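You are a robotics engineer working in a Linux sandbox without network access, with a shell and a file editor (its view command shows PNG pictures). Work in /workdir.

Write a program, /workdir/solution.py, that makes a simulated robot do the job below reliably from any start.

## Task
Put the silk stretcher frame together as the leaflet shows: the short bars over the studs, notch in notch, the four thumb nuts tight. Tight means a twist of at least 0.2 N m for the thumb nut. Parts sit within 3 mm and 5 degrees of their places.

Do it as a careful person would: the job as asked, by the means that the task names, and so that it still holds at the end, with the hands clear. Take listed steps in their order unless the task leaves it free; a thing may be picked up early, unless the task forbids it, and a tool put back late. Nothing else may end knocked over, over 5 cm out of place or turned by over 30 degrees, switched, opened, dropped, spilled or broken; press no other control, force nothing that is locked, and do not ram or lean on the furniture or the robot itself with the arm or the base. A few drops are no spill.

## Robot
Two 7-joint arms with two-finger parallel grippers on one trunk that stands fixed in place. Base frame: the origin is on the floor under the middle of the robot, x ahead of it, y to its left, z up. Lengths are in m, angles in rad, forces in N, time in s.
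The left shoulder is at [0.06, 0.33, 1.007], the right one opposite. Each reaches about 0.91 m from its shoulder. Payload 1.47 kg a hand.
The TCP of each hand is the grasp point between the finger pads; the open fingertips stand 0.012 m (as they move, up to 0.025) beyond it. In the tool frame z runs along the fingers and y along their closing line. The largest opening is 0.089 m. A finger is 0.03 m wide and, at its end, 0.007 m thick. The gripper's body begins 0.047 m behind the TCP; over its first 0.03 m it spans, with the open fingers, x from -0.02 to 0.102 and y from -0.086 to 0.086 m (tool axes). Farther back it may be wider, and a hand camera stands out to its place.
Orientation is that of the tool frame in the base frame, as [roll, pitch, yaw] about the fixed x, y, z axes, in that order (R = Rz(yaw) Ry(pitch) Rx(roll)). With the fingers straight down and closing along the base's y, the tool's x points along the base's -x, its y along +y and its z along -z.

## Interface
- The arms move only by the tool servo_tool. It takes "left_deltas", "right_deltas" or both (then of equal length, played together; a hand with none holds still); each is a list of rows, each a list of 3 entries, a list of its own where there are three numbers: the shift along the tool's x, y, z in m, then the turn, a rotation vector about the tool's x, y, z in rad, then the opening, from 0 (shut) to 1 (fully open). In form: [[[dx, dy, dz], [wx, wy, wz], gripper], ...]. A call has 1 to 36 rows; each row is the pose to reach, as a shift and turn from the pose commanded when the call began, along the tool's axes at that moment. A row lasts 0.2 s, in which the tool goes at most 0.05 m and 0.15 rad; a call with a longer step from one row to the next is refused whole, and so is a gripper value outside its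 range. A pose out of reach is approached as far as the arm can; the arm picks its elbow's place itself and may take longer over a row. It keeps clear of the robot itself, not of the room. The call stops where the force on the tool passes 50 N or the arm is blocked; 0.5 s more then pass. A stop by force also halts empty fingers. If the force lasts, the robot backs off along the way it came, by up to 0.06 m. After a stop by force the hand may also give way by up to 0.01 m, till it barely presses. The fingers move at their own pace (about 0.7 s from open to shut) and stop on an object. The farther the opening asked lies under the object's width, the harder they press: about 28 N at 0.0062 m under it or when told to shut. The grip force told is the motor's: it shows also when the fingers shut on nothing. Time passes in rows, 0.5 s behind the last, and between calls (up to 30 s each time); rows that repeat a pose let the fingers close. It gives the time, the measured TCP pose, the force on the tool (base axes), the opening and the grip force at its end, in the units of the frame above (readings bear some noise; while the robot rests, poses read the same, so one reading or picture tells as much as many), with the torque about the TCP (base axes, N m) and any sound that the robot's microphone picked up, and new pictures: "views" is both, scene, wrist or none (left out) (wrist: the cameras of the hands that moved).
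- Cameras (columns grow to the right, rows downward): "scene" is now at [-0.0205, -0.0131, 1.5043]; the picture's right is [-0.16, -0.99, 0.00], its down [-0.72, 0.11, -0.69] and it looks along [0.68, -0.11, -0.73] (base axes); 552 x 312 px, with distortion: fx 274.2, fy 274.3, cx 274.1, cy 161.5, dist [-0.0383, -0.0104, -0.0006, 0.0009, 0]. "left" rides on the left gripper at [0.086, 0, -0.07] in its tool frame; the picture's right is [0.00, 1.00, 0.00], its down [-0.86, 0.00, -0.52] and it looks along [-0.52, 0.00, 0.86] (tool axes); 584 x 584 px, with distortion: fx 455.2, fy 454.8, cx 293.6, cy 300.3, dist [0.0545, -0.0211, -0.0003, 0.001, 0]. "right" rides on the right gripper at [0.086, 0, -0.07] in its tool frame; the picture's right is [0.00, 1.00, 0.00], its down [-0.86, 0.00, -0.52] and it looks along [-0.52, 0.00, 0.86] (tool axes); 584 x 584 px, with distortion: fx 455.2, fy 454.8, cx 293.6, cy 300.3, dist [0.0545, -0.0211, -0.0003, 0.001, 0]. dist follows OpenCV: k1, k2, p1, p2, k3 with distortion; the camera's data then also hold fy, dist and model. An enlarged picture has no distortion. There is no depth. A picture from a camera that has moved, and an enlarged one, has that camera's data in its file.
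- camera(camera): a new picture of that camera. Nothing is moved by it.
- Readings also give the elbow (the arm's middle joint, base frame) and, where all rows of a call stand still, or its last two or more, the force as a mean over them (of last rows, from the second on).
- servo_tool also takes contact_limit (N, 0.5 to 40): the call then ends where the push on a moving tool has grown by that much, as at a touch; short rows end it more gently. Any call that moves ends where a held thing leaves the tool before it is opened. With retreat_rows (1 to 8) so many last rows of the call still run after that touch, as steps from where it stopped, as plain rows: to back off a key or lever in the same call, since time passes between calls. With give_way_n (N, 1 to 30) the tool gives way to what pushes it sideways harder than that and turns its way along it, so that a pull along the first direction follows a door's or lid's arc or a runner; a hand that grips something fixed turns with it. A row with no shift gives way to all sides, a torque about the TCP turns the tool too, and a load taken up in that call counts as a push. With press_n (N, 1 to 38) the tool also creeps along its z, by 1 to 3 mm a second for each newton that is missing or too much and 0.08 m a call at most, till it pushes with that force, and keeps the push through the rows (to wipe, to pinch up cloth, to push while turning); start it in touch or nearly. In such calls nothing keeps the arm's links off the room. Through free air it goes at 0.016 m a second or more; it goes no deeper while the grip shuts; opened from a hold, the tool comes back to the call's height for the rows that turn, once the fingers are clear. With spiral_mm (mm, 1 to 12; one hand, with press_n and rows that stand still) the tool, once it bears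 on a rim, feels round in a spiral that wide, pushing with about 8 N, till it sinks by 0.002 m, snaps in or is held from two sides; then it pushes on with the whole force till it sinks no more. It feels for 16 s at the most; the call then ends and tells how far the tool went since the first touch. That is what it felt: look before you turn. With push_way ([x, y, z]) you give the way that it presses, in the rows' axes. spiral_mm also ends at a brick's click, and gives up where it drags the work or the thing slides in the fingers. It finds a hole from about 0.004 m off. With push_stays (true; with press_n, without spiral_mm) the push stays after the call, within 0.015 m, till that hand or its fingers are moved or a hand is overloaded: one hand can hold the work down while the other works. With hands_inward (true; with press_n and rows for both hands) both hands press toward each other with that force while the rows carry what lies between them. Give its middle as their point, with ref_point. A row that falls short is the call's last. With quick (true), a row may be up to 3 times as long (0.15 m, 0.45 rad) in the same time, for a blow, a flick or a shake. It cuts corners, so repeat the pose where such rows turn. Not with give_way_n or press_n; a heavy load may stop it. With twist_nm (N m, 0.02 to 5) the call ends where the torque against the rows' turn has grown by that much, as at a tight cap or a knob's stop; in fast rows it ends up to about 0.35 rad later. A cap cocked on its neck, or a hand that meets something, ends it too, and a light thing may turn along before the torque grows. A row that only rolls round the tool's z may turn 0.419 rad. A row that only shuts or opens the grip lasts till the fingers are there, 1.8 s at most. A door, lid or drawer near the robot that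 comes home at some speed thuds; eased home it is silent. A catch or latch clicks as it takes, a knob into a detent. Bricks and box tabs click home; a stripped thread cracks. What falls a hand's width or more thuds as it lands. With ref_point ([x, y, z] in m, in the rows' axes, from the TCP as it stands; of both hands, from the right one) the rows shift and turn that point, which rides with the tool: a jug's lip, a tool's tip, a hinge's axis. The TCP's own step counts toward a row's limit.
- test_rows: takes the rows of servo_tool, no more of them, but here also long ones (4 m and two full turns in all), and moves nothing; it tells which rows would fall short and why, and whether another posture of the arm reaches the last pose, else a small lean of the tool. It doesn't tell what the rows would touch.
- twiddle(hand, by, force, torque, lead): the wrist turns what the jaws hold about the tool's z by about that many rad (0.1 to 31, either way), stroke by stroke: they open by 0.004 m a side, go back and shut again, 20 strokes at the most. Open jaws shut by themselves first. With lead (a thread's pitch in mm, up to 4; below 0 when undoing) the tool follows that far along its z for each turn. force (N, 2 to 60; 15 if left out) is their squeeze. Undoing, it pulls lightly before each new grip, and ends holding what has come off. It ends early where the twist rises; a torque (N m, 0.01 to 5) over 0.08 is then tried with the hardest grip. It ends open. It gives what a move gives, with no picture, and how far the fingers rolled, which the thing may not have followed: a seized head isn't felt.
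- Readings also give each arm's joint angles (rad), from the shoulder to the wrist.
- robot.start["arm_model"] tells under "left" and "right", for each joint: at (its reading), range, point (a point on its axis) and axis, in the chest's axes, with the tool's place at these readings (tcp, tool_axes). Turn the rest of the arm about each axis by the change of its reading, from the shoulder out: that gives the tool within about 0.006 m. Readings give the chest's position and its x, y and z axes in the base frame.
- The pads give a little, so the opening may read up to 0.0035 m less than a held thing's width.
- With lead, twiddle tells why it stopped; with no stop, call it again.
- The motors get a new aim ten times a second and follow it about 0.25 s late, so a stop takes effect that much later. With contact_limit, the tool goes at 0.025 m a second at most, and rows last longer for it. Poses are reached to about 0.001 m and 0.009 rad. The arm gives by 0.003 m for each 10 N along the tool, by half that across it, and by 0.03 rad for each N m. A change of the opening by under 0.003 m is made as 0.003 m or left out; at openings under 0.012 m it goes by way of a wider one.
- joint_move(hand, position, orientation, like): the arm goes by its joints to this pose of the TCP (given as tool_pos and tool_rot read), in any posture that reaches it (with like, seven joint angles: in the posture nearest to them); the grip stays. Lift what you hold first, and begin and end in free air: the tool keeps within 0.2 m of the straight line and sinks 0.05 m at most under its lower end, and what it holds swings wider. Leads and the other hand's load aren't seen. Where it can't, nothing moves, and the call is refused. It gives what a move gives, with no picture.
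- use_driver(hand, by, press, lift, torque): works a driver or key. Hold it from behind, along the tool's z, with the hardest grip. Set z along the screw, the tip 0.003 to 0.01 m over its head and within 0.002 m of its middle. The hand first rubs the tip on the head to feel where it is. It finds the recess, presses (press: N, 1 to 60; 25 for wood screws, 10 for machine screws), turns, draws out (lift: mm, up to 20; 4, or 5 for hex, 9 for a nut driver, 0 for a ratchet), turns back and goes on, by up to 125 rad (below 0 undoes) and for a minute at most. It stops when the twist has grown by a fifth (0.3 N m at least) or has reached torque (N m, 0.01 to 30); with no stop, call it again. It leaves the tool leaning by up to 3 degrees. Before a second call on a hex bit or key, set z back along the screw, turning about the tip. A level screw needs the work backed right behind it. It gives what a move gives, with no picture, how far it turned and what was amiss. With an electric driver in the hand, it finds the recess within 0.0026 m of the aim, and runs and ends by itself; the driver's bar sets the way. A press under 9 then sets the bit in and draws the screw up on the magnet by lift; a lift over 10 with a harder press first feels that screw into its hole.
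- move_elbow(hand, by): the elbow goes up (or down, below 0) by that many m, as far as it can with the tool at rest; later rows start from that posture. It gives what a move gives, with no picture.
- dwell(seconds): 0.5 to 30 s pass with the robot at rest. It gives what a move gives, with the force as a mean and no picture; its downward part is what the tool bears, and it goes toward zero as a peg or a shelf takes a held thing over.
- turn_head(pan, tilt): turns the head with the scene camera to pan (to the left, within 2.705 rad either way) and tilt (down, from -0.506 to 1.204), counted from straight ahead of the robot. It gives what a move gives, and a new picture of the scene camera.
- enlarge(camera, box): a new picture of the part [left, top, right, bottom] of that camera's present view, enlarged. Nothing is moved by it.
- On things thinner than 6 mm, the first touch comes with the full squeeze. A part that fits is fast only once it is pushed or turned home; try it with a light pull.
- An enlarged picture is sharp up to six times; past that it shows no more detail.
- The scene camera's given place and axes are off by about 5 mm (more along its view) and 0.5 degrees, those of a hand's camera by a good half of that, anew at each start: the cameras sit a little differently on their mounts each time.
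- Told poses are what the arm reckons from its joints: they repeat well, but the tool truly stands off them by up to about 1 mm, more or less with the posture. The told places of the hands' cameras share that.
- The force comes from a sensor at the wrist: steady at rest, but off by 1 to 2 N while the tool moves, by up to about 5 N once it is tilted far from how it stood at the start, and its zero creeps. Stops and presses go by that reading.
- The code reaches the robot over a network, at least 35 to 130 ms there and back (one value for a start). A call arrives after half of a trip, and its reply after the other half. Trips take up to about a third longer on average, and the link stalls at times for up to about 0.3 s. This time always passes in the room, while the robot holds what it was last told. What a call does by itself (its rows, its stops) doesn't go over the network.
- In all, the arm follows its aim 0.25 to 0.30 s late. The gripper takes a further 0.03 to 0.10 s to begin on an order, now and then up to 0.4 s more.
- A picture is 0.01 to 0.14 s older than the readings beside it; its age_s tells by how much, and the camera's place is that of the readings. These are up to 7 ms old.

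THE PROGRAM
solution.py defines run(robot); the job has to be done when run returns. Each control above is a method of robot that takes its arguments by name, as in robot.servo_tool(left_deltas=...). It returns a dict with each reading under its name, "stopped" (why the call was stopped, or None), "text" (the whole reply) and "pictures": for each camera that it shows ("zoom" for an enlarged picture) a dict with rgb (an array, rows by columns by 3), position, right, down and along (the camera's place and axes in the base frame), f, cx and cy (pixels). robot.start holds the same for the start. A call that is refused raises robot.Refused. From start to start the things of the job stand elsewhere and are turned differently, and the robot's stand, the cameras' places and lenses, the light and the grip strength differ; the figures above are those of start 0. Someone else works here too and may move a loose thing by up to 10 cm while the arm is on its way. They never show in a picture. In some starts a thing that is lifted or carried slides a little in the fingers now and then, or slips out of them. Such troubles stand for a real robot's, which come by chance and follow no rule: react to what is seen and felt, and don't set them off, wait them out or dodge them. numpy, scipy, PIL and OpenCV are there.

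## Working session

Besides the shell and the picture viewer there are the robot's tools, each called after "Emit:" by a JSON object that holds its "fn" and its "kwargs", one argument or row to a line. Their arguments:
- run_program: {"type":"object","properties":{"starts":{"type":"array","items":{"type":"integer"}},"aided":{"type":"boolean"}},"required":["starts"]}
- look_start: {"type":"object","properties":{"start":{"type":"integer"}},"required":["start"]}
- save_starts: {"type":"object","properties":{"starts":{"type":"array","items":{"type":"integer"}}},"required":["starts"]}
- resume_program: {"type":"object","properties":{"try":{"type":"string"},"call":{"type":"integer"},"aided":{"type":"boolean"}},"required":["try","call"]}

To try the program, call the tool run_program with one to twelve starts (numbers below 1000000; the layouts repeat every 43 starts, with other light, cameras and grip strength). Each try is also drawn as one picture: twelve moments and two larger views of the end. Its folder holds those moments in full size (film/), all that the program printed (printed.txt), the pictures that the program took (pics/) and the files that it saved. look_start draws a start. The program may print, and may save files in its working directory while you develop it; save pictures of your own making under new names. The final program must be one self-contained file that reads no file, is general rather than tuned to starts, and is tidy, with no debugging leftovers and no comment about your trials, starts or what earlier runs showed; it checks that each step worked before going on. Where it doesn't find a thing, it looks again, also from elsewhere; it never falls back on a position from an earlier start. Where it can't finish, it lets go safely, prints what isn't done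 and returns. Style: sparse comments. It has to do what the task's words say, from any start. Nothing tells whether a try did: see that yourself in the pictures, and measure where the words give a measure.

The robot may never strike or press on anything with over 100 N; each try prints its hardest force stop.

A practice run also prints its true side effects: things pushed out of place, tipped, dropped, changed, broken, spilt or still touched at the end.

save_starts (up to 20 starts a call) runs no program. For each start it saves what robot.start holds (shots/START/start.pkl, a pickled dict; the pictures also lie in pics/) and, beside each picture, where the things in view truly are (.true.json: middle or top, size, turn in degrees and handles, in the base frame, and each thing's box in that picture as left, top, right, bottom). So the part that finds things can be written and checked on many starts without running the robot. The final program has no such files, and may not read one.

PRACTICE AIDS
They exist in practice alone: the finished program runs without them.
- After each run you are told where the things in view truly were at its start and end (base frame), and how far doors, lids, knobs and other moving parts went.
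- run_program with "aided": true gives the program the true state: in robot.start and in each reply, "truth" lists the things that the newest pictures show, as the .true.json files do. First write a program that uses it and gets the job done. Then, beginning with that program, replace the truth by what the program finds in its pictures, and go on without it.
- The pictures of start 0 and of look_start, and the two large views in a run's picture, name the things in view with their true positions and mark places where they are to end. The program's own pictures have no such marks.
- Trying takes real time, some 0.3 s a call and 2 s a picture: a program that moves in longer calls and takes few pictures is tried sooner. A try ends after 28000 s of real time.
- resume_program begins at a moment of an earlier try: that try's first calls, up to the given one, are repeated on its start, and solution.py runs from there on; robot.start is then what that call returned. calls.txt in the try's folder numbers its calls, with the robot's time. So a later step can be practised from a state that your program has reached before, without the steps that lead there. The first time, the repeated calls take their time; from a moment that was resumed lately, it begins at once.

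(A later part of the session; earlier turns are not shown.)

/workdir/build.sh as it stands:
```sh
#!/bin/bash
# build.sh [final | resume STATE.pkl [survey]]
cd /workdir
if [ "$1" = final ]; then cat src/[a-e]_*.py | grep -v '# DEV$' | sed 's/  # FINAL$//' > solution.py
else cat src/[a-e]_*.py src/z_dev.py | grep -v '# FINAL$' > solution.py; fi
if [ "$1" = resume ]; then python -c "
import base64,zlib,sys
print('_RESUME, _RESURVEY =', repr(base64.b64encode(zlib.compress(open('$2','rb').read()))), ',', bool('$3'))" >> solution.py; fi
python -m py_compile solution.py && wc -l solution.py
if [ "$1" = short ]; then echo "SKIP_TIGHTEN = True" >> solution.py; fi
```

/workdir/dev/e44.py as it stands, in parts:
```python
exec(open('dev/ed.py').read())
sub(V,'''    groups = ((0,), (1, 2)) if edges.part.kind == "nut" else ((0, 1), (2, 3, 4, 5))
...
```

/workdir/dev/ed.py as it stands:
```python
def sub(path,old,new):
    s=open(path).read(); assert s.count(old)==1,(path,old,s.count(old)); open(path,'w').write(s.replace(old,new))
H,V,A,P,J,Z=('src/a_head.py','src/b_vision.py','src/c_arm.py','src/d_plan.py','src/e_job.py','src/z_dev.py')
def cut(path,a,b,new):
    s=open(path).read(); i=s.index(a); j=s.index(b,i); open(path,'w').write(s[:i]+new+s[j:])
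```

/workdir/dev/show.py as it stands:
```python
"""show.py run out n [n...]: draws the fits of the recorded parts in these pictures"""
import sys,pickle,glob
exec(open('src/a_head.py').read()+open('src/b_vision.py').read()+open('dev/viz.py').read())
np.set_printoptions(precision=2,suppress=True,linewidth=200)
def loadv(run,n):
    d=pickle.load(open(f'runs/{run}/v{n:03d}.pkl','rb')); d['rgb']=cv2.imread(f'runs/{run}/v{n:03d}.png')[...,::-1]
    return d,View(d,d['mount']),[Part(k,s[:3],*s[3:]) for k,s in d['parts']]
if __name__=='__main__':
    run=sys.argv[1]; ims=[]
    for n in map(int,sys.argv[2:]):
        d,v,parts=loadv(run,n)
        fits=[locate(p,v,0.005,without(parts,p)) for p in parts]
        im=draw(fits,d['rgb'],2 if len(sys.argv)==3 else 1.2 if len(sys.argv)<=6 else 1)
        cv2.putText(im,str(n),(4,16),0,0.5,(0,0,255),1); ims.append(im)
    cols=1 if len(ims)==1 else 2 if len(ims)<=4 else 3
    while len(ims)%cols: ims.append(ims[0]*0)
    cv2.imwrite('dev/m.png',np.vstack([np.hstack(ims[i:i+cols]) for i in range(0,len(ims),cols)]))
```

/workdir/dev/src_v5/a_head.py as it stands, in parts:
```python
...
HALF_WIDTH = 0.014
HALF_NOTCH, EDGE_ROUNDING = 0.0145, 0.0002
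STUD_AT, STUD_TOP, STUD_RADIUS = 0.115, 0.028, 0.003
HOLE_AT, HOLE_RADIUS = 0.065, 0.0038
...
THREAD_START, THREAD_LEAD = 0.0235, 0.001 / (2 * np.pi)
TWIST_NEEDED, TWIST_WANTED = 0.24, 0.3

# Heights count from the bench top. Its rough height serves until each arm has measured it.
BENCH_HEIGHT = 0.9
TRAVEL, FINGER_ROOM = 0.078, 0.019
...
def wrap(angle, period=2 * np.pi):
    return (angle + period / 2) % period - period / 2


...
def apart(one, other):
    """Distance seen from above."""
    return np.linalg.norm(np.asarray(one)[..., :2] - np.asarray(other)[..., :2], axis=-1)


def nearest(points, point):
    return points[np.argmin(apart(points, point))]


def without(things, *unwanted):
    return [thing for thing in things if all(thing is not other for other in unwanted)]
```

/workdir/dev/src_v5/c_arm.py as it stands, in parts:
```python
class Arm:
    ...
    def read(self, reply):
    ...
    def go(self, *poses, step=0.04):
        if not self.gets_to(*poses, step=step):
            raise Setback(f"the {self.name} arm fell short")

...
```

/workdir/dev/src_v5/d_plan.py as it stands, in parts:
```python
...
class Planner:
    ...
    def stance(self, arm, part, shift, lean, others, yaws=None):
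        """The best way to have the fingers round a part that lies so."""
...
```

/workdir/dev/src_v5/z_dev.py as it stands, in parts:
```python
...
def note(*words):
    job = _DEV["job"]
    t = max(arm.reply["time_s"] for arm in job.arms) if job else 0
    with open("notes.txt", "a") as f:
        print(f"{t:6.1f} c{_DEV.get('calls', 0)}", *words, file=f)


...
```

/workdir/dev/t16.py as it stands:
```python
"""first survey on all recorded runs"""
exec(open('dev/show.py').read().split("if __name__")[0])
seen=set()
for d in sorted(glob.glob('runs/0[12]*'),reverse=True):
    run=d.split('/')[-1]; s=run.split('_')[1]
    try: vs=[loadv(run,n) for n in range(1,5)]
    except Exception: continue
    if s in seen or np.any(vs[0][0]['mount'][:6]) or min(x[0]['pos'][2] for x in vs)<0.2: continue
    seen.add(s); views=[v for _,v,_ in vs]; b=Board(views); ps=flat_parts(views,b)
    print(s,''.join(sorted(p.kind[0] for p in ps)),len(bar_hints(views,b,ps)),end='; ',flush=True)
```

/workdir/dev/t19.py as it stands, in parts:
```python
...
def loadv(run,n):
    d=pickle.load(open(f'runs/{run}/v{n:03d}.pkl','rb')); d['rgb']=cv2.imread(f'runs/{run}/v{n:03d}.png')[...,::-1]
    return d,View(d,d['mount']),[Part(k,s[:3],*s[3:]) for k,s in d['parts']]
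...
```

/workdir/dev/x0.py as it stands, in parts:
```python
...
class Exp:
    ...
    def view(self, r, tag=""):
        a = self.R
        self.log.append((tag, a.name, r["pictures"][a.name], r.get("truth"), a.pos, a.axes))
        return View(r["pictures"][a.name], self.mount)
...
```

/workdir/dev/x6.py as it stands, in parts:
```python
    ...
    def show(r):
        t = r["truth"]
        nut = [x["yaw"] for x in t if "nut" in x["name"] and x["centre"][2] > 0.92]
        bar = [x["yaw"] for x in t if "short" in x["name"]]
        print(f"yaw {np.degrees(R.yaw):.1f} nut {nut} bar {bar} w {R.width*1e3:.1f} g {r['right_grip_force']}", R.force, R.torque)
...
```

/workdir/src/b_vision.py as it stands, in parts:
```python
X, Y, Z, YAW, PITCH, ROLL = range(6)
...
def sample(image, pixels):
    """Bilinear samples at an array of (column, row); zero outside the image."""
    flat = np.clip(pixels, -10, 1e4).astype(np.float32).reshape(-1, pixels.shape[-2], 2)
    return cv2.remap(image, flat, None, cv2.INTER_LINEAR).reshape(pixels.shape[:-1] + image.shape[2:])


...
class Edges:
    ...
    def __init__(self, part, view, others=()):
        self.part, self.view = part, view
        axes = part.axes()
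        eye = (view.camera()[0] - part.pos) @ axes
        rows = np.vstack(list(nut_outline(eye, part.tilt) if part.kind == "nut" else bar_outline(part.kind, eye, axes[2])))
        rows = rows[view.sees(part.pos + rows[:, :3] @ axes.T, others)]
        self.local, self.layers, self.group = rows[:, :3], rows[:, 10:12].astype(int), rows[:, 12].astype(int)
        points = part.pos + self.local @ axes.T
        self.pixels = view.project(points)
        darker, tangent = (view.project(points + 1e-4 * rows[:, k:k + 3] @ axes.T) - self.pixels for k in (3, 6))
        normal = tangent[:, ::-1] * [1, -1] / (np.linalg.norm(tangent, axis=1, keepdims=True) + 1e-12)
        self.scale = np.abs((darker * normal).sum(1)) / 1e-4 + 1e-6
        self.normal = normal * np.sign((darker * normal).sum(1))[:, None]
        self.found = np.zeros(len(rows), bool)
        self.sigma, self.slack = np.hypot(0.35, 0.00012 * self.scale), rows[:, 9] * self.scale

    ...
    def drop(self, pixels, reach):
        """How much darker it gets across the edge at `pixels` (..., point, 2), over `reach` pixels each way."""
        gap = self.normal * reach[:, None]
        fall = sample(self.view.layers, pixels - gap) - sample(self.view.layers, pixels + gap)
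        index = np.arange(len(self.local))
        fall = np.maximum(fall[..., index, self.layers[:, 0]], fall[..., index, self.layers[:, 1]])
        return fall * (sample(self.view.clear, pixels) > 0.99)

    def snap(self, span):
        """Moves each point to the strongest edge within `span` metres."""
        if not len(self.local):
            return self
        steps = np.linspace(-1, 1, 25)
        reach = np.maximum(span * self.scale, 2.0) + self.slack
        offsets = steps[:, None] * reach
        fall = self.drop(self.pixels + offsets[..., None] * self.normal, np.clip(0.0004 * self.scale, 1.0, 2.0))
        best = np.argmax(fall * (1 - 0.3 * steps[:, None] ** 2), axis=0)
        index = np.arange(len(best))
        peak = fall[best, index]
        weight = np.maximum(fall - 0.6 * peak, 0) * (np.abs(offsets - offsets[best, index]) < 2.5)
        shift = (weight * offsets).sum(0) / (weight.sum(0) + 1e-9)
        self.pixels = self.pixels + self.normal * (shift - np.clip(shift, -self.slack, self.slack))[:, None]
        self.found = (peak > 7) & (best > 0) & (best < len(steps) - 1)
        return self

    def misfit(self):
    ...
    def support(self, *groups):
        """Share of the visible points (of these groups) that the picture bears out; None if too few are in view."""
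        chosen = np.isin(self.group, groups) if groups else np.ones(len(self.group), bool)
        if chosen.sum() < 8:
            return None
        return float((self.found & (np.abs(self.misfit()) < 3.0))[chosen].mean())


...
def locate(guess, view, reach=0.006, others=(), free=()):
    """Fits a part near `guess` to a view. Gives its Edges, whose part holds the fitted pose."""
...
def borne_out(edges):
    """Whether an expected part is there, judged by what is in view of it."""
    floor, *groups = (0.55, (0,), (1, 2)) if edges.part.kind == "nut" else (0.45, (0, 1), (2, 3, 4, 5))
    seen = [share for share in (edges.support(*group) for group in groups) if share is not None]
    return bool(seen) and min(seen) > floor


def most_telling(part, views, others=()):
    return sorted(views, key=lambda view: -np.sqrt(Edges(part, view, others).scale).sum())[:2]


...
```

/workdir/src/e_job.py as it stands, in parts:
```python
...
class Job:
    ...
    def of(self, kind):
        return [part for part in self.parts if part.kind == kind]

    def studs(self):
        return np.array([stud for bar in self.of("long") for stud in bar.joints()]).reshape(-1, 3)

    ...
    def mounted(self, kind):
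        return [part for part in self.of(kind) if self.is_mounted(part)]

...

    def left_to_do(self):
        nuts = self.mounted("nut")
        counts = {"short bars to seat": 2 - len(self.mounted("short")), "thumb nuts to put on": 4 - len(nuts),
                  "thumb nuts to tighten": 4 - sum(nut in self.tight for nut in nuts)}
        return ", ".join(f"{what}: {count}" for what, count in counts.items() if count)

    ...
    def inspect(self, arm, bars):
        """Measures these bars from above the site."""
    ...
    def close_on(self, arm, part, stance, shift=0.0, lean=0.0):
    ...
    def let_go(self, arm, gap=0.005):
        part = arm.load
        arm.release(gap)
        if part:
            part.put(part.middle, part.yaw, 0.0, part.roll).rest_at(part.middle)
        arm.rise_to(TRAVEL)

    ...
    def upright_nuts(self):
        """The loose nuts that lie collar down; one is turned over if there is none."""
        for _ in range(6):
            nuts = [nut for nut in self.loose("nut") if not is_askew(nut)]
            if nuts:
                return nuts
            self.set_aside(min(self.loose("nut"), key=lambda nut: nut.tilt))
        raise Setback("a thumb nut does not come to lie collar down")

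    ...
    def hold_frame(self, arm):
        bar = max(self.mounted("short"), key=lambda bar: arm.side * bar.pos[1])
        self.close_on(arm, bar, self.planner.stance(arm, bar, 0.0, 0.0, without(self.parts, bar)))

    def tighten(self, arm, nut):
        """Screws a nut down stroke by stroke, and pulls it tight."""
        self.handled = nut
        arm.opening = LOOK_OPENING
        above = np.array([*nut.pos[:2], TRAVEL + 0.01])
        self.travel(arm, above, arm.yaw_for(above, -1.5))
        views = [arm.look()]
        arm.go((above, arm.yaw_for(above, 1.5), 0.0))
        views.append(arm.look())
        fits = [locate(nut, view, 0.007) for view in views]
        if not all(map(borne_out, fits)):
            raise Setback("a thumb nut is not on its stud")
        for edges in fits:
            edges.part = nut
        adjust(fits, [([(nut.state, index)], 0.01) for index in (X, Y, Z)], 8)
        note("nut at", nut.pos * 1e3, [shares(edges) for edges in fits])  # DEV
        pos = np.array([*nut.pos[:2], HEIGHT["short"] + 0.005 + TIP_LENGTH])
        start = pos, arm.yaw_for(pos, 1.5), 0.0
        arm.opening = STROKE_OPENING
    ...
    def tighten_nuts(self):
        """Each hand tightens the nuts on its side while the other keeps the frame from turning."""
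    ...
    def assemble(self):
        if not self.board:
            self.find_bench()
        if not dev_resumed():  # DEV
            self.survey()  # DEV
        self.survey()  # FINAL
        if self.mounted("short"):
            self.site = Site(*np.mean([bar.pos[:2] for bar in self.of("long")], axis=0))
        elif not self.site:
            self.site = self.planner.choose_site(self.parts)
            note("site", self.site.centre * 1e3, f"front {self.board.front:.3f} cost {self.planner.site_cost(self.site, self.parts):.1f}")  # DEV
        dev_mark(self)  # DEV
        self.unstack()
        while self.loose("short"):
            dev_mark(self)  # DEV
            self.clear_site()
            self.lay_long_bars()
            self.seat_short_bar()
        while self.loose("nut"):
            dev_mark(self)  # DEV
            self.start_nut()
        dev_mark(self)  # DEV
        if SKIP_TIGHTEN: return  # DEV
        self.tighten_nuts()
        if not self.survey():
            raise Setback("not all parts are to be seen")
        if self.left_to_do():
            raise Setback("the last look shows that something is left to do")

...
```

```bash
cd /workdir && cat > dev/e45.py <<'E'
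exec(open('dev/ed.py').read())
cut(V,'''    floor, *groups =''','''def most_telling''','''    outline, details = ((0,), (1, 2)) if edges.part.kind == "nut" else ((0, 1), (2, 3, 4, 5))
    shares = (edges.support(*outline), 0.45), (edges.support(*details), 0.35)
    verdicts = [share > floor for share, floor in shares if share is not None]
    return bool(verdicts) and all(verdicts)


''')
sub(V,"        self.found = np.zeros(len(rows), bool)\n","        self.found = self.in_view = np.zeros(len(rows), bool)\n")
sub(V,'''(best < len(steps) - 1)
''','''(best < len(steps) - 1)
        self.in_view = fall.all(axis=0) | (self.found & (np.abs(shift) < 1.0))
''')
sub(V,"chosen = np.isin(self.group, groups) if groups else np.ones(len(self.group), bool)","chosen = self.in_view & np.isin(self.group, groups or self.group)")
sub(J,'''    def left_to_do(self):''','''    def racking(self):
        """The angle by which the long bars fail to lie abreast, and the yaw that a short bar has when they do."""
        one, other = self.of("long")
        square = one.yaw + wrap(other.yaw - one.yaw, np.pi) / 2 + np.pi / 2
        return wrap(np.arctan2(*(one.pos - other.pos)[1::-1]) - square, np.pi), square

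    def left_to_do(self):''')
sub(J,'''        self.close_on(arm, bar, self.planner.stance(arm, bar, 0.0, 0.0, without(self.parts, bar)))
''','''        self.close_on(arm, bar, self.planner.stance(arm, bar, 0.0, 0.0, without(self.parts, bar)))

    def square_frame(self, arm):
        """The notches have play, so a short bar is turned till the long bars lie abreast."""
        for attempt in range(5):
            nuts = self.mounted("nut")
            self.inspect(arm, self.of("long") + self.mounted("short"))
            for nut in nuts:
                nut.state[[X, Y]] = nearest(self.studs(), nut.pos)[:2]
            angle, square = self.racking()
            note("racking", f"{angle * 1e3:.1f}", [round(wrap(bar.yaw - square, np.pi) * 1e3) for bar in self.of("short")])  # DEV
            if abs(angle) < 0.006 or attempt == 4 or self.tight:
                return
            self.hold_frame(arm)
            yaw = arm.yaw + wrap(square - arm.yaw, np.pi)
            arm.go((arm.pos, yaw - np.copysign(NOTCH_PLAY, angle), 0.0))
            note("turned", f"{(arm.yaw - yaw) * 1e3:.1f}", arm.torque)  # DEV
            arm.go((arm.pos, yaw, 0.0))
            self.let_go(arm)
''')
sub(J,'''            if nuts:
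                self.hold_frame(helper)
''','''            if nuts:
                self.square_frame(helper)
                self.hold_frame(helper)
''')
sub(J,'''        self.tighten_nuts()
''','''        self.tighten_nuts()
        self.square_frame(self.arms[0])  # DEV
''')
sub(H,"HALF_NOTCH, EDGE_ROUNDING = 0.0145, 0.0002\n","HALF_NOTCH, NOTCH_PLAY, EDGE_ROUNDING = 0.0145, 0.008, 0.0002\n")
E
python dev/e45.py; python dev/t16.py | tr ';' '\n' | grep -v llnnnnss; OMP_NUM_THREADS=1 python dev/t19.py src /tmp/R_src.pkl; grep " mark" runs/034_start49/notes.txt | tail -2;  grep " mark" runs/034_start124/notes.txt | tail -1; ./build.sh resume runs/034_start49/state_$(grep " mark" runs/034_start49/notes.txt | tail -1 | sed -E 's/.* c([0-9]+) .*/\1/').pkl
```

```text
 
1519 sides<0.55: 6 <0.45: 6 rest<0.55: 12
 354.9 c207 mark
 384.7 c225 mark
 436.5 c244 mark
1947 solution.py
```

```bash
cd /workdir && cat > dev/e46.py <<'E'
exec(open('dev/ed.py').read())
sub(V,'''        fall = self.drop(self.pixels + offsets[..., None] * self.normal, np.clip(0.0004 * self.scale, 1.0, 2.0))
''','''        window = self.pixels + offsets[..., None] * self.normal
        fall = self.drop(window, np.clip(0.0004 * self.scale, 1.0, 2.0))
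''')
sub(V,"self.in_view = fall.all(axis=0) | (self.found & (np.abs(shift) < 1.0))","self.in_view = self.found | (sample(self.view.clear, window) > 0.99).all(axis=0)")
E
python dev/e46.py; python dev/t16.py | tr ';' '\n' | grep -v llnnnnss; OMP_NUM_THREADS=1 python dev/t19.py src /tmp/R_src.pkl; python - <<'E'
import sys
sys.argv=['x']; exec(open('dev/show.py').read().split("if __name__")[0])
for run,n,k in (('034_start46',54,'short'),('033_start81',80,'short'),('034_start46',22,'nut'),('034_start46',31,'nut')):
    d,v,parts=loadv(run,n)
    p=min((p for p in parts if p.kind==k),key=lambda p:apart(p.pos,d['pos']))
    e=locate(p,v,0.003,without(parts,p),(Z,PITCH)); print([e.support(g) for g in range(6)],borne_out(e))
E
./build.sh resume runs/034_start49/state_225.pkl
```

```text
 
1519 sides<0.55: 12 <0.45: 11 rest<0.55: 17
[1.0, 1.0, None, None, None, None] True
[1.0, 1.0, None, None, None, None] True
[0.6458333333333334, 1.0, None, None, None, None] True
[0.5869565217391305, 0.4, None, None, None, None] True
1948 solution.py
```

Emit:
{"fn": "resume_program", "kwargs": {
  "try": "034_start49",
  "call": 225
}}

```text
start 49: the program ran to its end; ended at 864 s after 199 calls; force stops 0; side effects: none; picture: runs/035_start49/film.png
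truly, at the start (base frame, m): long frame bar middle [0.544, 0.014, 0.914], turned 87.0 degrees; long frame bar middle [0.466, -0.018, 0.914], turned -92.0 degrees; short frame bar middle [0.396, 0.18, 0.909], turned -92.0 degrees; short frame bar middle [0.467, -0.288, 0.909], turned -14.0 degrees; thumb nut middle [0.389, -0.016, 0.907], turned 67.0 degrees; thumb nut middle [0.379, -0.211, 0.907], turned 178.0 degrees; thumb nut middle [0.516, -0.206, 0.907], turned -5.0 degrees; thumb nut middle [0.354, -0.137, 0.907], turned -21.0 degrees; frame leaflet middle [0.699, -0.1, 1.02], turned -90.0 degrees
truly, at the end (base frame, m): long frame bar middle [0.486, 0.171, 0.914], turned 90.0 degrees; long frame bar middle [0.356, 0.17, 0.914], turned -90.0 degrees; short frame bar middle [0.42, 0.285, 0.909], turned 0.0 degrees; short frame bar middle [0.421, 0.056, 0.909], turned 1.0 degrees; thumb nut middle [0.356, 0.285, 0.925], turned -178.0 degrees; thumb nut middle [0.485, 0.286, 0.925], turned -39.0 degrees; thumb nut middle [0.487, 0.056, 0.925], turned 130.0 degrees; thumb nut middle [0.356, 0.055, 0.925], turned 80.0 degrees
  return _methods._mean(a, axis=axis, dtype=dtype,
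  ret = ret.dtype.type(ret / rcount)
The frame is together and its four thumb nuts are tight.
```

```bash
cd /workdir && grep -E "racking|turned|closed|twists|SETB" runs/035_start49/notes.txt | sed -E 's/ +/ /g' | cut -c1-130; ./build.sh resume runs/034_start124/state_244.pkl
```

```text
 390.7 c229 racking -38.7 [-36, -34]
 398.1 c234 closed right short w 28.0 26.2 [-0.84 0.17 -0.29] [ 0.89 0.23 -0.08 1.87 0.02 1.04 0.84]
 399.1 c235 turned -0.2 [ 0.03 -0.01 -0.1 ]
 405.2 c240 racking -5.2 [-12, 4]
 412.9 c245 closed right short w 28.0 26.0 [ 0.19 0.4 -0.09] [ 0.85 0.23 -0.03 1.87 0.01 1.04 0.81]
 494.4 c266 twists [-0.03 -0.08 -0.03 0.14 0.31] w 25.2
 605.9 c319 twists [ 0.03 0.05 0.08 0.07 0.11 0.05 0.14 0.12 0.21 0.24 0.27 0.27 0.26 0.22 0.21 0.19 0.18 0.13 0.13 0.11 0.1 0.05 
 620.7 c328 racking 2.4 [-7, 6]
 627.6 c333 closed left short w 28.0 25.3 [ 0.28 -0.15 0.4 ] [ 0.42 -0.33 -0.28 2.47 -0.11 0.99 0.22]
 728.1 c371 twists [ 0.01 0.03 0. -0.03 -0.03 0.03 0.02 0.01 -0.01 0.05 0.04 0.03 -0.03 0.09 0.12 0.12 0.13 0.15 0.21 0.22 0.27 0.
 825.6 c405 twists [0.02 0.04 0.02 0.1 0.11 0.07 0.09 0.16 0.17 0.22 0.3 0.26 0.34] w 25.2
 838.8 c414 racking 5.9 [-5, 7]
1948 solution.py
```

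Emit:
{"fn": "resume_program", "kwargs": {
  "try": "034_start124",
  "call": 244
}}

```text
start 124: the program ran to its end; ended at 896 s after 177 calls; force stops 0; side effects: none; picture: runs/036_start124/film.png
truly, at the start (base frame, m): long frame bar middle [0.657, -0.157, 0.914], turned -87.0 degrees; long frame bar middle [0.589, -0.213, 0.914], turned -85.0 degrees; short frame bar middle [0.612, 0.263, 0.909], turned -160.0 degrees; short frame bar middle [0.502, -0.357, 0.909], turned -86.0 degrees; thumb nut middle [0.569, 0.066, 0.907], turned 98.0 degrees; thumb nut middle [0.629, -0.407, 0.907], turned 97.0 degrees; thumb nut middle [0.663, 0.134, 0.907], turned 61.0 degrees; thumb nut middle [0.52, -0.092, 0.907], turned -48.0 degrees
truly, at the end (base frame, m): long frame bar middle [0.633, -0.051, 0.914], turned -90.0 degrees; long frame bar middle [0.503, -0.051, 0.914], turned -90.0 degrees; short frame bar middle [0.569, 0.064, 0.909], turned -180.0 degrees; short frame bar middle [0.567, -0.166, 0.909], turned 0.0 degrees; thumb nut middle [0.634, 0.064, 0.925], turned -179.0 degrees; thumb nut middle [0.633, -0.166, 0.925], turned -156.0 degrees; thumb nut middle [0.504, 0.064, 0.925], turned -177.0 degrees; thumb nut middle [0.503, -0.166, 0.925], turned 37.0 degrees
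  return _methods._mean(a, axis=axis, dtype=dtype,
  ret = ret.dtype.type(ret / rcount)
The frame is together and its four thumb nuts are tight.
```

```bash
cd /workdir && grep -E "racking|turned|closed|SETB" runs/036_start124/notes.txt | sed -E 's/ +/ /g' | cut -c1-130; echo; cat runs/03[3-6]_*/notes.txt | grep " twists " | sed -E 's/ +/ /g; s/.*twists //' | awk '{n=NF-2; print n}' | sort -n | uniq -c | tr '\n' ';'; echo; grep -E " twists | strokes " runs/035_start49/notes.txt | sed -E 's/ +/ /g' | cut -c1-260
```

```text
 439.8 c246 racking 9.9 [9, 9]
 446.9 c251 closed right short w 28.1 19.9 [ 0.2 0.19 -0.27] [ 0.02 0.26 0.32 1.84 -0.09 1.05 0.36]
 447.9 c252 turned -7.6 [-0.03 -0.03 0.09]
 454.9 c258 racking -1.1 [6, 1]
 462.6 c263 closed right short w 28.1 19.9 [-0.25 -0.31 0.02] [-0.02 0.26 0.36 1.84 -0.11 1.06 0.38]
 678.3 c350 racking 12.7 [7, 8]
 685.9 c355 closed left short w 28.1 20.0 [-0.14 -0.15 0.22] [ 0.55 0.38 -0.07 1.65 0.03 1.11 0.47]
 870.7 c411 racking 15.9 [9, 12]

      4 1;      2 2;      3 3;      1 4;      7 5;      6 6;      6 7;      1 8;      5 9;      2 10;      2 12;      6 13;      4 14;      3 15;      4 16;      6 17;      3 18;      3 19;      2 20;      3 21;      5 22;      4 23;      5 24;      2 25;      1 26;      2 27;      1 28;      1 29;      3 32;      3 33;      2 35;      2 37;
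 434.2 c252 strokes [-0.34 -0.27 -0.4 ] wrist 1.50 [0.04 0.07 0. ] [0.5, -0.2, 0.0] None
 444.2 c253 strokes [-0.34 -0.37 -0.5 ] wrist 1.50 [0. 0.04 0.01] [0.2, 0.0, -0.2] None
 453.6 c254 strokes [ 0.16 -0.47 -0.2 ] wrist 1.51 [0.02 0.06 0. ] [0.3, -0.1, -0.2] None
 463.6 c255 strokes [ 0.06 0.43 -0.3 ] wrist 1.50 [0.05 0.04 0.01] [0.3, -0.3, 0.3] None
 473.6 c256 strokes [-0.14 -0.37 -0.4 ] wrist 1.51 [0.02 0.03 0. ] [0.2, -0.1, 0.0] None
 484.2 c257 strokes [-0.14 0.03 -0.2 ] wrist 1.50 [0.01 0.02 0. ] [0.1, 0.0, -0.1] None
 486.1 c258 strokes [-0.04 0.23 -0.2 ] wrist 0.51 [0.06 0.03 0.08] [0.0, -0.1, 0.0] stopped in row 6 (left hand): the torque grew by the amount asked; the commanded pose is now the measured one
 494.4 c266 twists [-0.03 -0.08 -0.03 0.14 0.31] w 25.2
 524.5 c278 strokes [-0.58 0.05 -0.1 ] wrist 1.51 [0.02 0. 0. ] [0.0, 0.0, -0.2] None
 534.5 c279 strokes [-0.18 0.25 -0.1 ] wrist 1.50 [0.01 0.06 0. ] [0.4, 0.0, -0.1] None
 545.1 c280 strokes [ 0.12 -0.35 -0.1 ] wrist 1.50 [0. 0.04 0. ] [0.2, 0.1, -0.4] None
 555.9 c281 strokes [-0.18 -0.45 -0.1 ] wrist 1.50 [0.05 0.09 0. ] [0.5, -0.3, -0.2] None
 566.2 c282 strokes [-0.48 -0.45 -0.4 ] wrist 1.50 [0.01 0.02 0. ] [0.1, 0.0, -0.1] None
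 575.8 c283 strokes [ 0.02 -0.35 -0.3 ] wrist 1.51 [-0.02 0.03 0. ] [0.2, 0.2, -0.4] None
 577.2 c284 strokes [-0.18 -0.25 -0.1 ] wrist 1.24 [-0.1 -0.01 -0.04] [-0.2, -0.5, -0.1] stopped in row 4 (left hand): the torque grew by the amount asked; the commanded pose is now the measured one
 605.9 c319 twists [ 0.03 0.05 0.08 0.07 0.11 0.05 0.14 0.12 0.21 0.24 0.27 0.27 0.26 0.22 0.21 0.19 0.18 0.13 0.13 0.11 0.1 0.05 0.05 0.03 -0.01 -0.03 -0.08 -0.08 0.13 0.28 0.29 0.33] w 25.2
 651.0 c340 strokes [0.22 0.24 0.1 ] wrist 1.51 [ 0.07 0.15 -0.01] [1.1, -0.5, -0.4] None
 662.2 c341 strokes [-0.58 0.34 -0. ] wrist 1.51 [0.08 0.12 0. ] [0.9, -0.6, -0.3] None
 672.5 c342 strokes [ 0.12 -0.16 -0. ] wrist 1.51 [ 0.13 0.18 -0.01] [1.4, -1.0, -0.5] None
 683.1 c343 strokes [0.02 0.34 0.1 ] wrist 1.51 [ 0.09 0.11 -0.01] [0.8, -0.7, -0.3] None
 694.3 c344 strokes [ 0.12 -0.26 -0. ] wrist 1.51 [0.09 0.1 0. ] [0.8, -0.7, -0.4] None
 704.7 c345 strokes [0.12 0.24 0.1 ] wrist 1.50 [0.08 0.16 0. ] [1.2, -0.6, -0.2] None
 706.5 c346 strokes [-0.08 0.04 -0. ] wrist 0.53 [ 0.08 0.18 -0.01] [1.3, -1.0, 0.0] stopped in row 6 (right hand): the torque grew by the amount asked; the commanded pose is now the measured one
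 728.1 c371 twists [ 0.01 0.03 0. -0.03 -0.03 0.03 0.02 0.01 -0.01 0.05 0.04 0.03 -0.03 0.09 0.12 0.12 0.13 0.15 0.21 0.22 0.27 0.31] w 25.2
 759.5 c383 strokes [-0.11 0.48 0.2 ] wrist 1.50 [ 0.07 0.24 -0.01] [1.7, -0.5, -0.3] None
 769.5 c384 strokes [ 1.29 -1.22 -0.6 ] wrist 1.50 [ 0.16 0.21 -0.01] [1.7, -1.3, -0.7] None
 780.0 c385 strokes [ 0.59 -0.32 -0.4 ] wrist 1.50 [ 0.12 0.12 -0.02] [0.9, -0.9, -0.7] None
 790.3 c386 strokes [ 0.39 0.08 -0.1 ] wrist 1.50 [0.11 0.23 0. ] [1.6, -0.6, -0.4] None
 799.8 c387 strokes [0.49 0.58 0.4 ] wrist 1.50 [0.13 0.15 0. ] [1.1, -0.9, 0.2] None
 810.1 c388 strokes [0.39 0.48 0.3 ] wrist 1.50 [0.1 0.13 0. ] [1.0, -0.8, -0.6] None
 811.7 c389 strokes [ 0.19 0.28 -0.2 ] wrist 0.92 [ 0.15 0.11 -0.08] [1.1, 0.1, -0.3] stopped in row 4 (right hand): the torque grew by the amount asked; the commanded pose is now the measured one
 825.6 c405 twists [0.02 0.04 0.02 0.1 0.11 0.07 0.09 0.16 0.17 0.22 0.3 0.26 0.34] w 25.2
```

```bash
cd /workdir && python - <<'E'
import glob,re,numpy as np
rows=[]
for d in sorted(glob.glob('runs/02[5]_*')+glob.glob('runs/03[3-6]_*')):
    t=open(d+'/notes.txt').read()
    g=[float(x) for x in re.findall(r'closed \w+ short w 2\d\.\d ([\d.]+)',t)]
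    tw=[np.array(x.split(),float) for x in re.findall(r'twists \[([^\]]*)\]',t)]
    if tw: rows.append((np.median(g),d[5:],[f'{x.max():.2f}/{len(x)}' for x in tw]))
for r in sorted(rows)[:14]: print(r)
print(sorted(r[0] for r in rows)[-3:])
E
```

```text
(np.float64(19.9), '036_start124', ['0.34/23', '0.33/18', '0.33/7', '0.36/2'])
(np.float64(20.05), '034_start124', ['0.33/24', '0.30/36', '0.34/6', '0.36/28'])
(np.float64(20.5), '033_start75', ['0.35/23', '0.35/12', '0.40/11', '0.33/32'])
(np.float64(20.9), '033_start81', ['0.31/16', '0.31/18', '0.35/6', '0.41/34'])
(np.float64(21.1), '033_start61', ['0.33/31', '0.32/6', '0.33/1', '0.33/6'])
(np.float64(24.1), '033_start55', ['0.32/31', '0.31/11', '0.32/6', '0.32/27'])
(np.float64(24.8), '025_start21', ['0.34/17', '0.34/5', '0.35/7', '0.32/1'])
(np.float64(24.8), '025_start23', ['0.36/10', '0.31/28', '0.34/23', '0.34/19'])
(np.float64(25.0), '034_start52', ['0.33/6', '0.34/21', '0.33/24', '0.31/15'])
(np.float64(25.6), '034_start48', ['0.33/32', '0.33/3', '0.34/16', '0.41/22'])
(np.float64(25.7), '034_start49', ['0.34/5', '0.34/7', '0.35/23', '0.33/13'])
(np.float64(26.0), '025_start16', ['0.31/6', '0.33/7', '0.31/5', '0.30/27'])
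(np.float64(26.0), '035_start49', ['0.31/5', '0.33/32', '0.31/22', '0.34/13'])
(np.float64(27.7), '025_start22', ['0.32/15', '0.32/6', '0.32/17', '0.33/6'])
[np.float64(28.15), np.float64(28.2), np.float64(28.3)]
```

```bash
cd /workdir && cat > dev/e47.py <<'E'
exec(open('dev/ed.py').read())
cut(J,'''    def racking(self):''','''    def left_to_do''','')
cut(J,'''    def square_frame(self, arm):''','''    def tighten(self''','''    def measure_racking(self, arm):
        """The angle by which the long bars fail to lie abreast, and the yaw that the short bars have when they do."""
        nuts = self.mounted("nut")
        self.inspect(arm, self.of("long") + self.mounted("short"))
        for nut in nuts:
            nut.state[[X, Y]] = nearest(self.studs(), nut.pos)[:2]
        one, other = self.of("long")
        square = one.yaw + wrap(other.yaw - one.yaw, np.pi) / 2 + np.pi / 2
        note("racking", f"{wrap(np.arctan2(*(one.pos - other.pos)[1::-1]) - square, np.pi) * 1e3:.1f}", arm.name)  # DEV
        return wrap(np.arctan2(*(one.pos - other.pos)[1::-1]) - square, np.pi), square

    def square_frame(self, arm):
        """The notches have play, so a short bar is turned till the frame is square; tightening will add its twist."""
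        for _ in range(4):
            angle, square = self.measure_racking(arm)
            if abs(angle + TIGHTENING_TWIST) < 0.006:
                return
            self.hold_frame(arm)
            yaw = arm.yaw + wrap(square - TIGHTENING_TWIST - arm.yaw, np.pi)
            arm.go((arm.pos, yaw - np.copysign(NOTCH_PLAY, angle + TIGHTENING_TWIST), 0.0))
            arm.go((arm.pos, yaw, 0.0))
            self.let_go(arm)

''')
sub(J,'''                self.square_frame(helper)
''','''                if not self.tight:
                    self.square_frame(helper)
''')
sub(J,'''        self.square_frame(self.arms[0])  # DEV
''','''        self.measure_racking(self.arms[1])  # DEV
''')
sub(H,"HALF_NOTCH, NOTCH_PLAY, EDGE_ROUNDING = 0.0145, 0.008, 0.0002\n","HALF_NOTCH, EDGE_ROUNDING = 0.0145, 0.0002\n")
sub(H,"TWIST_NEEDED, TWIST_WANTED = 0.24, 0.3\n","TWIST_NEEDED, TWIST_WANTED = 0.24, 0.3\n# Angles (rad) by which the joints give.\nNOTCH_PLAY, TIGHTENING_TWIST = 0.008, 0.007\n")
E
python dev/e47.py; ./build.sh
```

```text
1949 solution.py
```

Emit:
{"fn": "run_program", "kwargs": {
  "starts": [54,56,57,59,60,62,63,64,65,66,67,69]
}}

```text
start 54: the program ran to its end; ended at 948 s after 473 calls; force stops 0; side effects: none; picture: runs/037_start54/film.png
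truly, at the start (base frame, m): long frame bar middle [0.624, -0.19, 0.914], turned -97.0 degrees; long frame bar middle [0.544, -0.196, 0.914], turned -90.0 degrees; short frame bar middle [0.616, 0.142, 0.909], turned -114.0 degrees; short frame bar middle [0.456, -0.334, 0.909], turned -81.0 degrees; thumb nut middle [0.468, 0.048, 0.907], turned 47.0 degrees; thumb nut middle [0.455, -0.147, 0.907], turned 85.0 degrees; thumb nut middle [0.532, 0.021, 0.907], turned 8.0 degrees; thumb nut middle [0.546, -0.417, 0.907], turned -142.0 degrees
truly, at the end (base frame, m): long frame bar middle [0.444, -0.168, 0.914], turned -90.0 degrees; long frame bar middle [0.574, -0.168, 0.914], turned -89.0 degrees; short frame bar middle [0.508, -0.053, 0.909], turned -180.0 degrees; short frame bar middle [0.51, -0.283, 0.909], turned 0.0 degrees; thumb nut middle [0.444, -0.283, 0.925], turned 87.0 degrees; thumb nut middle [0.443, -0.053, 0.925], turned -12.0 degrees; thumb nut middle [0.573, -0.053, 0.925], turned 79.0 degrees; thumb nut middle [0.575, -0.283, 0.925], turned -42.0 degrees
Setback: a thumb nut has stuck above the bar.
The frame is together and its four thumb nuts are tight.

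start 56: the program ran to its end; ended at 860 s after 419 calls; force stops 0; side effects: none; picture: runs/037_start56/film.png
truly, at the start (base frame, m): long frame bar middle [0.59, -0.142, 0.914], turned -95.0 degrees; long frame bar middle [0.475, 0.05, 0.914], turned 99.0 degrees; short frame bar middle [0.627, 0.211, 0.909], turned -89.0 degrees; short frame bar middle [0.525, -0.393, 0.909], turned -2.0 degrees; thumb nut middle [0.489, -0.274, 0.907], turned -159.0 degrees; thumb nut middle [0.493, -0.192, 0.907], turned -135.0 degrees; thumb nut middle [0.574, 0.145, 0.907], turned 138.0 degrees
truly, at the end (base frame, m): long frame bar middle [0.584, -0.057, 0.914], turned -90.0 degrees; long frame bar middle [0.454, -0.056, 0.914], turned 89.0 degrees; short frame bar middle [0.52, 0.059, 0.909], turned 0.0 degrees; short frame bar middle [0.518, -0.171, 0.909], turned -1.0 degrees; thumb nut middle [0.455, 0.059, 0.925], turned -35.0 degrees; thumb nut middle [0.583, -0.172, 0.925], turned -63.0 degrees; thumb nut middle [0.584, 0.058, 0.925], turned -152.0 degrees; thumb nut middle [0.453, -0.171, 0.925], turned 175.0 degrees
Setback: the long bar slipped out of the fingers.
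The frame is together and its four thumb nuts are tight.

start 57: the program ran to its end; ended at 788 s after 368 calls; force stops 0; side effects: none; picture: runs/037_start57/film.png
truly, at the start (base frame, m): long frame bar middle [0.573, -0.195, 0.914], turned -95.0 degrees; long frame bar middle [0.505, -0.303, 0.914], turned -89.0 degrees; short frame bar middle [0.415, -0.085, 0.909], turned 63.0 degrees; short frame bar middle [0.515, -0.502, 0.909], turned -12.0 degrees; thumb nut middle [0.506, 0.06, 0.907], turned 98.0 degrees; thumb nut middle [0.371, -0.497, 0.907], turned -26.0 degrees; thumb nut middle [0.587, 0.148, 0.907], turned 91.0 degrees; thumb nut middle [0.409, -0.395, 0.907], turned -177.0 degrees; frame leaflet middle [0.749, -0.3, 1.02], turned -90.0 degrees
truly, at the end (base frame, m): long frame bar middle [0.407, -0.131, 0.914], turned -91.0 degrees; long frame bar middle [0.536, -0.131, 0.914], turned -90.0 degrees; short frame bar middle [0.473, -0.016, 0.909], turned 180.0 degrees; short frame bar middle [0.471, -0.246, 0.909], turned 0.0 degrees; thumb nut middle [0.537, -0.016, 0.925], turned 169.0 degrees; thumb nut middle [0.536, -0.246, 0.925], turned 88.0 degrees; thumb nut middle [0.408, -0.016, 0.925], turned -78.0 degrees; thumb nut middle [0.405, -0.246, 0.925], turned -67.0 degrees
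The frame is together and its four thumb nuts are tight.

start 59: the program ran to its end; ended at 1103 s after 523 calls; force stops 0; side effects: none; picture: runs/037_start59/film.png
truly, at the start (base frame, m): long frame bar middle [0.597, -0.096, 0.914], turned -89.0 degrees; long frame bar middle [0.527, -0.084, 0.914], turned -91.0 degrees; short frame bar middle [0.423, -0.025, 0.909], turned -107.0 degrees; short frame bar middle [0.511, -0.319, 0.909], turned -1.0 degrees; thumb nut middle [0.594, 0.278, 0.907], turned 99.0 degrees; thumb nut middle [0.456, -0.19, 0.907], turned -50.0 degrees; thumb nut middle [0.538, 0.106, 0.907], turned -133.0 degrees; thumb nut middle [0.396, -0.381, 0.907], turned 15.0 degrees; frame leaflet middle [0.749, -0.2, 1.02], turned -90.0 degrees
truly, at the end (base frame, m): long frame bar middle [0.534, -0.001, 0.914], turned -90.0 degrees; long frame bar middle [0.405, 0.0, 0.914], turned -90.0 degrees; short frame bar middle [0.469, 0.114, 0.909], turned 0.0 degrees; short frame bar middle [0.469, -0.115, 0.909], turned 0.0 degrees; thumb nut middle [0.405, 0.115, 0.925], turned -155.0 degrees; thumb nut middle [0.534, -0.116, 0.925], turned 36.0 degrees; thumb nut middle [0.534, 0.114, 0.925], turned -44.0 degrees; thumb nut middle [0.404, -0.115, 0.925], turned 132.0 degrees
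Setback: the thumb nut slipped out of the fingers.
Setback: the thumb nut slipped out of the fingers.
Setback: the thumb nut slipped out of the fingers.
The frame is together and its four thumb nuts are tight.

start 60: the program ran to its end; ended at 1060 s after 494 calls; force stops 0; side effects: none; picture: runs/037_start60/film.png
truly, at the start (base frame, m): long frame bar middle [0.617, -0.265, 0.914], turned -83.0 degrees; long frame bar middle [0.55, -0.23, 0.914], turned -90.0 degrees; short frame bar middle [0.609, 0.087, 0.909], turned 100.0 degrees; short frame bar middle [0.529, -0.475, 0.909], turned 9.0 degrees; thumb nut middle [0.532, 0.163, 0.907], turned 127.0 degrees; thumb nut middle [0.46, -0.328, 0.907], turned -26.0 degrees; thumb nut middle [0.495, -0.134, 0.907], turned -39.0 degrees; thumb nut middle [0.72, -0.521, 0.907], turned -76.0 degrees
truly, at the end (base frame, m): long frame bar middle [0.584, -0.019, 0.914], turned -91.0 degrees; long frame bar middle [0.454, -0.017, 0.914], turned -91.0 degrees; short frame bar middle [0.521, 0.097, 0.909], turned 179.0 degrees; short frame bar middle [0.518, -0.133, 0.909], turned -1.0 degrees; thumb nut middle [0.586, 0.096, 0.925], turned -164.0 degrees; thumb nut middle [0.583, -0.134, 0.925], turned 96.0 degrees; thumb nut middle [0.453, -0.132, 0.925], turned 38.0 degrees; thumb nut middle [0.455, 0.098, 0.925], turned 102.0 degrees
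Setback: the thumb nut slipped out of the fingers.
Setback: the short bar slipped out of the fingers.
Setback: a thumb nut is not where it should be.
Setback: the thumb nut slipped out of the fingers.
Setback: the thumb nut slipped out of the fingers.
The frame is together and its four thumb nuts are tight.

start 62: the program ran to its end; ended at 986 s after 468 calls; force stops 0; side effects: none; picture: runs/037_start62/film.png
truly, at the start (base frame, m): long frame bar middle [0.69, -0.076, 0.914], turned -92.0 degrees; long frame bar middle [0.595, -0.077, 0.914], turned -85.0 degrees; short frame bar middle [0.579, 0.204, 0.909], turned 93.0 degrees; short frame bar middle [0.582, -0.282, 0.909], turned -11.0 degrees; thumb nut middle [0.479, -0.032, 0.907], turned -85.0 degrees; thumb nut middle [0.531, -0.137, 0.907], turned -152.0 degrees; thumb nut middle [0.657, 0.116, 0.907], turned 122.0 degrees; thumb nut middle [0.692, -0.345, 0.907], turned 0.0 degrees
truly, at the end (base frame, m): long frame bar middle [0.494, -0.069, 0.914], turned -90.0 degrees; long frame bar middle [0.624, -0.07, 0.914], turned -90.0 degrees; short frame bar middle [0.558, 0.045, 0.909], turned 179.0 degrees; short frame bar middle [0.56, -0.185, 0.909], turned 0.0 degrees; thumb nut middle [0.493, 0.046, 0.925], turned 36.0 degrees; thumb nut middle [0.625, -0.185, 0.925], turned -86.0 degrees; thumb nut middle [0.623, 0.045, 0.925], turned -142.0 degrees; thumb nut middle [0.495, -0.184, 0.925], turned 114.0 degrees
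Setback: the thumb nut slipped out of the fingers.
Setback: the thumb nut slipped out of the fingers.
The frame is together and its four thumb nuts are tight.

start 63: the program ran to its end; ended at 949 s after 461 calls; force stops 0; side effects: none; picture: runs/037_start63/film.png
truly, at the start (base frame, m): long frame bar middle [0.506, -0.039, 0.914], turned -92.0 degrees; long frame bar middle [0.445, -0.063, 0.914], turned -92.0 degrees; short frame bar middle [0.381, 0.247, 0.909], turned -94.0 degrees; short frame bar middle [0.441, -0.266, 0.909], turned 8.0 degrees; thumb nut middle [0.444, 0.134, 0.907], turned 76.0 degrees; thumb nut middle [0.523, -0.361, 0.907], turned -165.0 degrees; thumb nut middle [0.349, -0.017, 0.907], turned 40.0 degrees; thumb nut middle [0.375, -0.193, 0.907], turned -160.0 degrees; frame leaflet middle [0.699, -0.15, 1.02], turned -90.0 degrees
truly, at the end (base frame, m): long frame bar middle [0.486, -0.05, 0.914], turned -90.0 degrees; long frame bar middle [0.356, -0.05, 0.914], turned -90.0 degrees; short frame bar middle [0.42, 0.065, 0.909], turned 0.0 degrees; short frame bar middle [0.421, -0.165, 0.909], turned 0.0 degrees; thumb nut middle [0.486, 0.065, 0.925], turned 160.0 degrees; thumb nut middle [0.486, -0.165, 0.925], turned 117.0 degrees; thumb nut middle [0.356, 0.065, 0.925], turned 104.0 degrees; thumb nut middle [0.356, -0.165, 0.925], turned -83.0 degrees
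Setback: the thumb nut slipped out of the fingers.
Setback: the thumb nut slipped out of the fingers.
The frame is together and its four thumb nuts are tight.

start 64: the program ran to its end; ended at 814 s after 349 calls; force stops 0; side effects: none; picture: runs/037_start64/film.png
truly, at the start (base frame, m): long frame bar middle [0.622, -0.008, 0.914], turned 94.0 degrees; long frame bar middle [0.561, -0.092, 0.914], turned -89.0 degrees; short frame bar middle [0.52, 0.296, 0.909], turned -92.0 degrees; short frame bar middle [0.469, -0.121, 0.909], turned -114.0 degrees; thumb nut middle [0.654, 0.242, 0.907], turned 108.0 degrees; thumb nut middle [0.434, -0.269, 0.907], turned -9.0 degrees; thumb nut middle [0.558, 0.139, 0.907], turned -15.0 degrees; thumb nut middle [0.537, -0.277, 0.907], turned -157.0 degrees
truly, at the end (base frame, m): long frame bar middle [0.585, -0.049, 0.914], turned 90.0 degrees; long frame bar middle [0.455, -0.048, 0.914], turned -90.0 degrees; short frame bar middle [0.52, -0.163, 0.909], turned 0.0 degrees; short frame bar middle [0.521, 0.066, 0.909], turned -1.0 degrees; thumb nut middle [0.455, -0.163, 0.925], turned -92.0 degrees; thumb nut middle [0.585, -0.164, 0.925], turned 73.0 degrees; thumb nut middle [0.586, 0.066, 0.925], turned 74.0 degrees; thumb nut middle [0.456, 0.067, 0.925], turned 155.0 degrees
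The frame is together and its four thumb nuts are tight.

start 65: the program ran to its end; ended at 823 s after 383 calls; force stops 0; side effects: none; picture: runs/037_start65/film.png
truly, at the start (base frame, m): long frame bar middle [0.583, -0.212, 0.914], turned -93.0 degrees; long frame bar middle [0.514, -0.207, 0.914], turned -92.0 degrees; short frame bar middle [0.49, -0.025, 0.909], turned 0.0 degrees; short frame bar middle [0.415, -0.447, 0.909], turned -103.0 degrees; thumb nut middle [0.475, 0.089, 0.907], turned 113.0 degrees; thumb nut middle [0.453, -0.24, 0.907], turned 78.0 degrees; thumb nut middle [0.404, -0.165, 0.907], turned 14.0 degrees; thumb nut middle [0.546, -0.414, 0.907], turned 123.0 degrees
truly, at the end (base frame, m): long frame bar middle [0.514, 0.16, 0.914], turned -90.0 degrees; long frame bar middle [0.384, 0.16, 0.914], turned -90.0 degrees; short frame bar middle [0.45, 0.276, 0.909], turned 0.0 degrees; short frame bar middle [0.449, 0.045, 0.909], turned 0.0 degrees; thumb nut middle [0.384, 0.275, 0.925], turned -145.0 degrees; thumb nut middle [0.384, 0.045, 0.925], turned -166.0 degrees; thumb nut middle [0.515, 0.275, 0.925], turned 135.0 degrees; thumb nut middle [0.514, 0.045, 0.925], turned -104.0 degrees
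The frame is together and its four thumb nuts are tight.

start 66: the program ran to its end; ended at 863 s after 433 calls; force stops 0; side effects: none; picture: runs/037_start66/film.png
truly, at the start (base frame, m): long frame bar middle [0.588, -0.114, 0.914], turned -94.0 degrees; long frame bar middle [0.472, -0.149, 0.914], turned 77.0 degrees; short frame bar middle [0.459, 0.085, 0.909], turned -10.0 degrees; short frame bar middle [0.499, -0.388, 0.909], turned 2.0 degrees; thumb nut middle [0.6, 0.107, 0.907], turned -30.0 degrees; thumb nut middle [0.363, -0.093, 0.907], turned -55.0 degrees; thumb nut middle [0.592, 0.221, 0.907], turned -135.0 degrees; thumb nut middle [0.654, -0.437, 0.907], turned -105.0 degrees
truly, at the end (base frame, m): long frame bar middle [0.533, -0.117, 0.914], turned -90.0 degrees; long frame bar middle [0.403, -0.118, 0.914], turned 90.0 degrees; short frame bar middle [0.468, -0.003, 0.909], turned 0.0 degrees; short frame bar middle [0.468, -0.232, 0.909], turned 0.0 degrees; thumb nut middle [0.534, -0.002, 0.925], turned 154.0 degrees; thumb nut middle [0.403, -0.233, 0.925], turned 7.0 degrees; thumb nut middle [0.403, -0.003, 0.925], turned 57.0 degrees; thumb nut middle [0.533, -0.232, 0.925], turned 87.0 degrees
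Setback: the fingers did not close on the thumb nut.
The frame is together and its four thumb nuts are tight.

start 67: the program ran to its end; ended at 1288 s after 585 calls; force stops 0; side effects: none; picture: runs/037_start67/film.png
truly, at the start (base frame, m): long frame bar middle [0.633, -0.213, 0.914], turned -88.0 degrees; long frame bar middle [0.547, -0.247, 0.914], turned -86.0 degrees; short frame bar middle [0.567, 0.029, 0.909], turned 15.0 degrees; short frame bar middle [0.447, -0.237, 0.909], turned -77.0 degrees; thumb nut middle [0.437, -0.054, 0.907], turned -52.0 degrees; thumb nut middle [0.532, -0.493, 0.907], turned -137.0 degrees; thumb nut middle [0.65, 0.1, 0.907], turned 71.0 degrees; thumb nut middle [0.681, -0.443, 0.907], turned 105.0 degrees
truly, at the end (base frame, m): long frame bar middle [0.576, 0.031, 0.914], turned -90.0 degrees; long frame bar middle [0.446, 0.032, 0.914], turned -90.0 degrees; short frame bar middle [0.511, 0.147, 0.909], turned 0.0 degrees; short frame bar middle [0.51, -0.083, 0.909], turned 180.0 degrees; thumb nut middle [0.447, 0.147, 0.925], turned 138.0 degrees; thumb nut middle [0.446, -0.083, 0.925], turned 68.0 degrees; thumb nut middle [0.576, 0.146, 0.925], turned -67.0 degrees; thumb nut middle [0.576, -0.084, 0.925], turned -2.0 degrees
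Setback: the thumb nut slipped out of the fingers.
Setback: a short bar is not where it should be.
Setback: the long bar slipped out of the fingers.
Setback: the thumb nut slipped out of the fingers.
Setback: the thumb nut slipped out of the fingers.
Setback: the thumb nut slipped out of the fingers.
Setback: the thumb nut slipped out of the fingers.
The frame is together and its four thumb nuts are tight.

start 69: the program ran to its end; ended at 940 s after 433 calls; force stops 0; side effects: none; picture: runs/037_start69/film.png
truly, at the start (base frame, m): long frame bar middle [0.593, -0.059, 0.914], turned 87.0 degrees; long frame bar middle [0.502, 0.031, 0.914], turned -94.0 degrees; short frame bar middle [0.589, 0.249, 0.909], turned -94.0 degrees; short frame bar middle [0.419, -0.075, 0.909], turned 102.0 degrees; thumb nut middle [0.427, 0.196, 0.907], turned 176.0 degrees; thumb nut middle [0.472, -0.283, 0.907], turned -69.0 degrees; thumb nut middle [0.397, 0.112, 0.907], turned 34.0 degrees; thumb nut middle [0.415, -0.335, 0.907], turned 137.0 degrees; frame leaflet middle [0.749, -0.1, 1.02], turned -90.0 degrees
truly, at the end (base frame, m): long frame bar middle [0.533, -0.082, 0.914], turned 90.0 degrees; long frame bar middle [0.404, -0.08, 0.914], turned -90.0 degrees; short frame bar middle [0.468, -0.196, 0.909], turned 179.0 degrees; short frame bar middle [0.469, 0.034, 0.909], turned -1.0 degrees; thumb nut middle [0.403, -0.195, 0.925], turned -148.0 degrees; thumb nut middle [0.404, 0.035, 0.925], turned 56.0 degrees; thumb nut middle [0.534, 0.033, 0.925], turned 113.0 degrees; thumb nut middle [0.533, -0.197, 0.925], turned -128.0 degrees
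Setback: a short bar is not where it should be.
Setback: the short bar slipped out of the fingers.
The frame is together and its four thumb nuts are tight.
```

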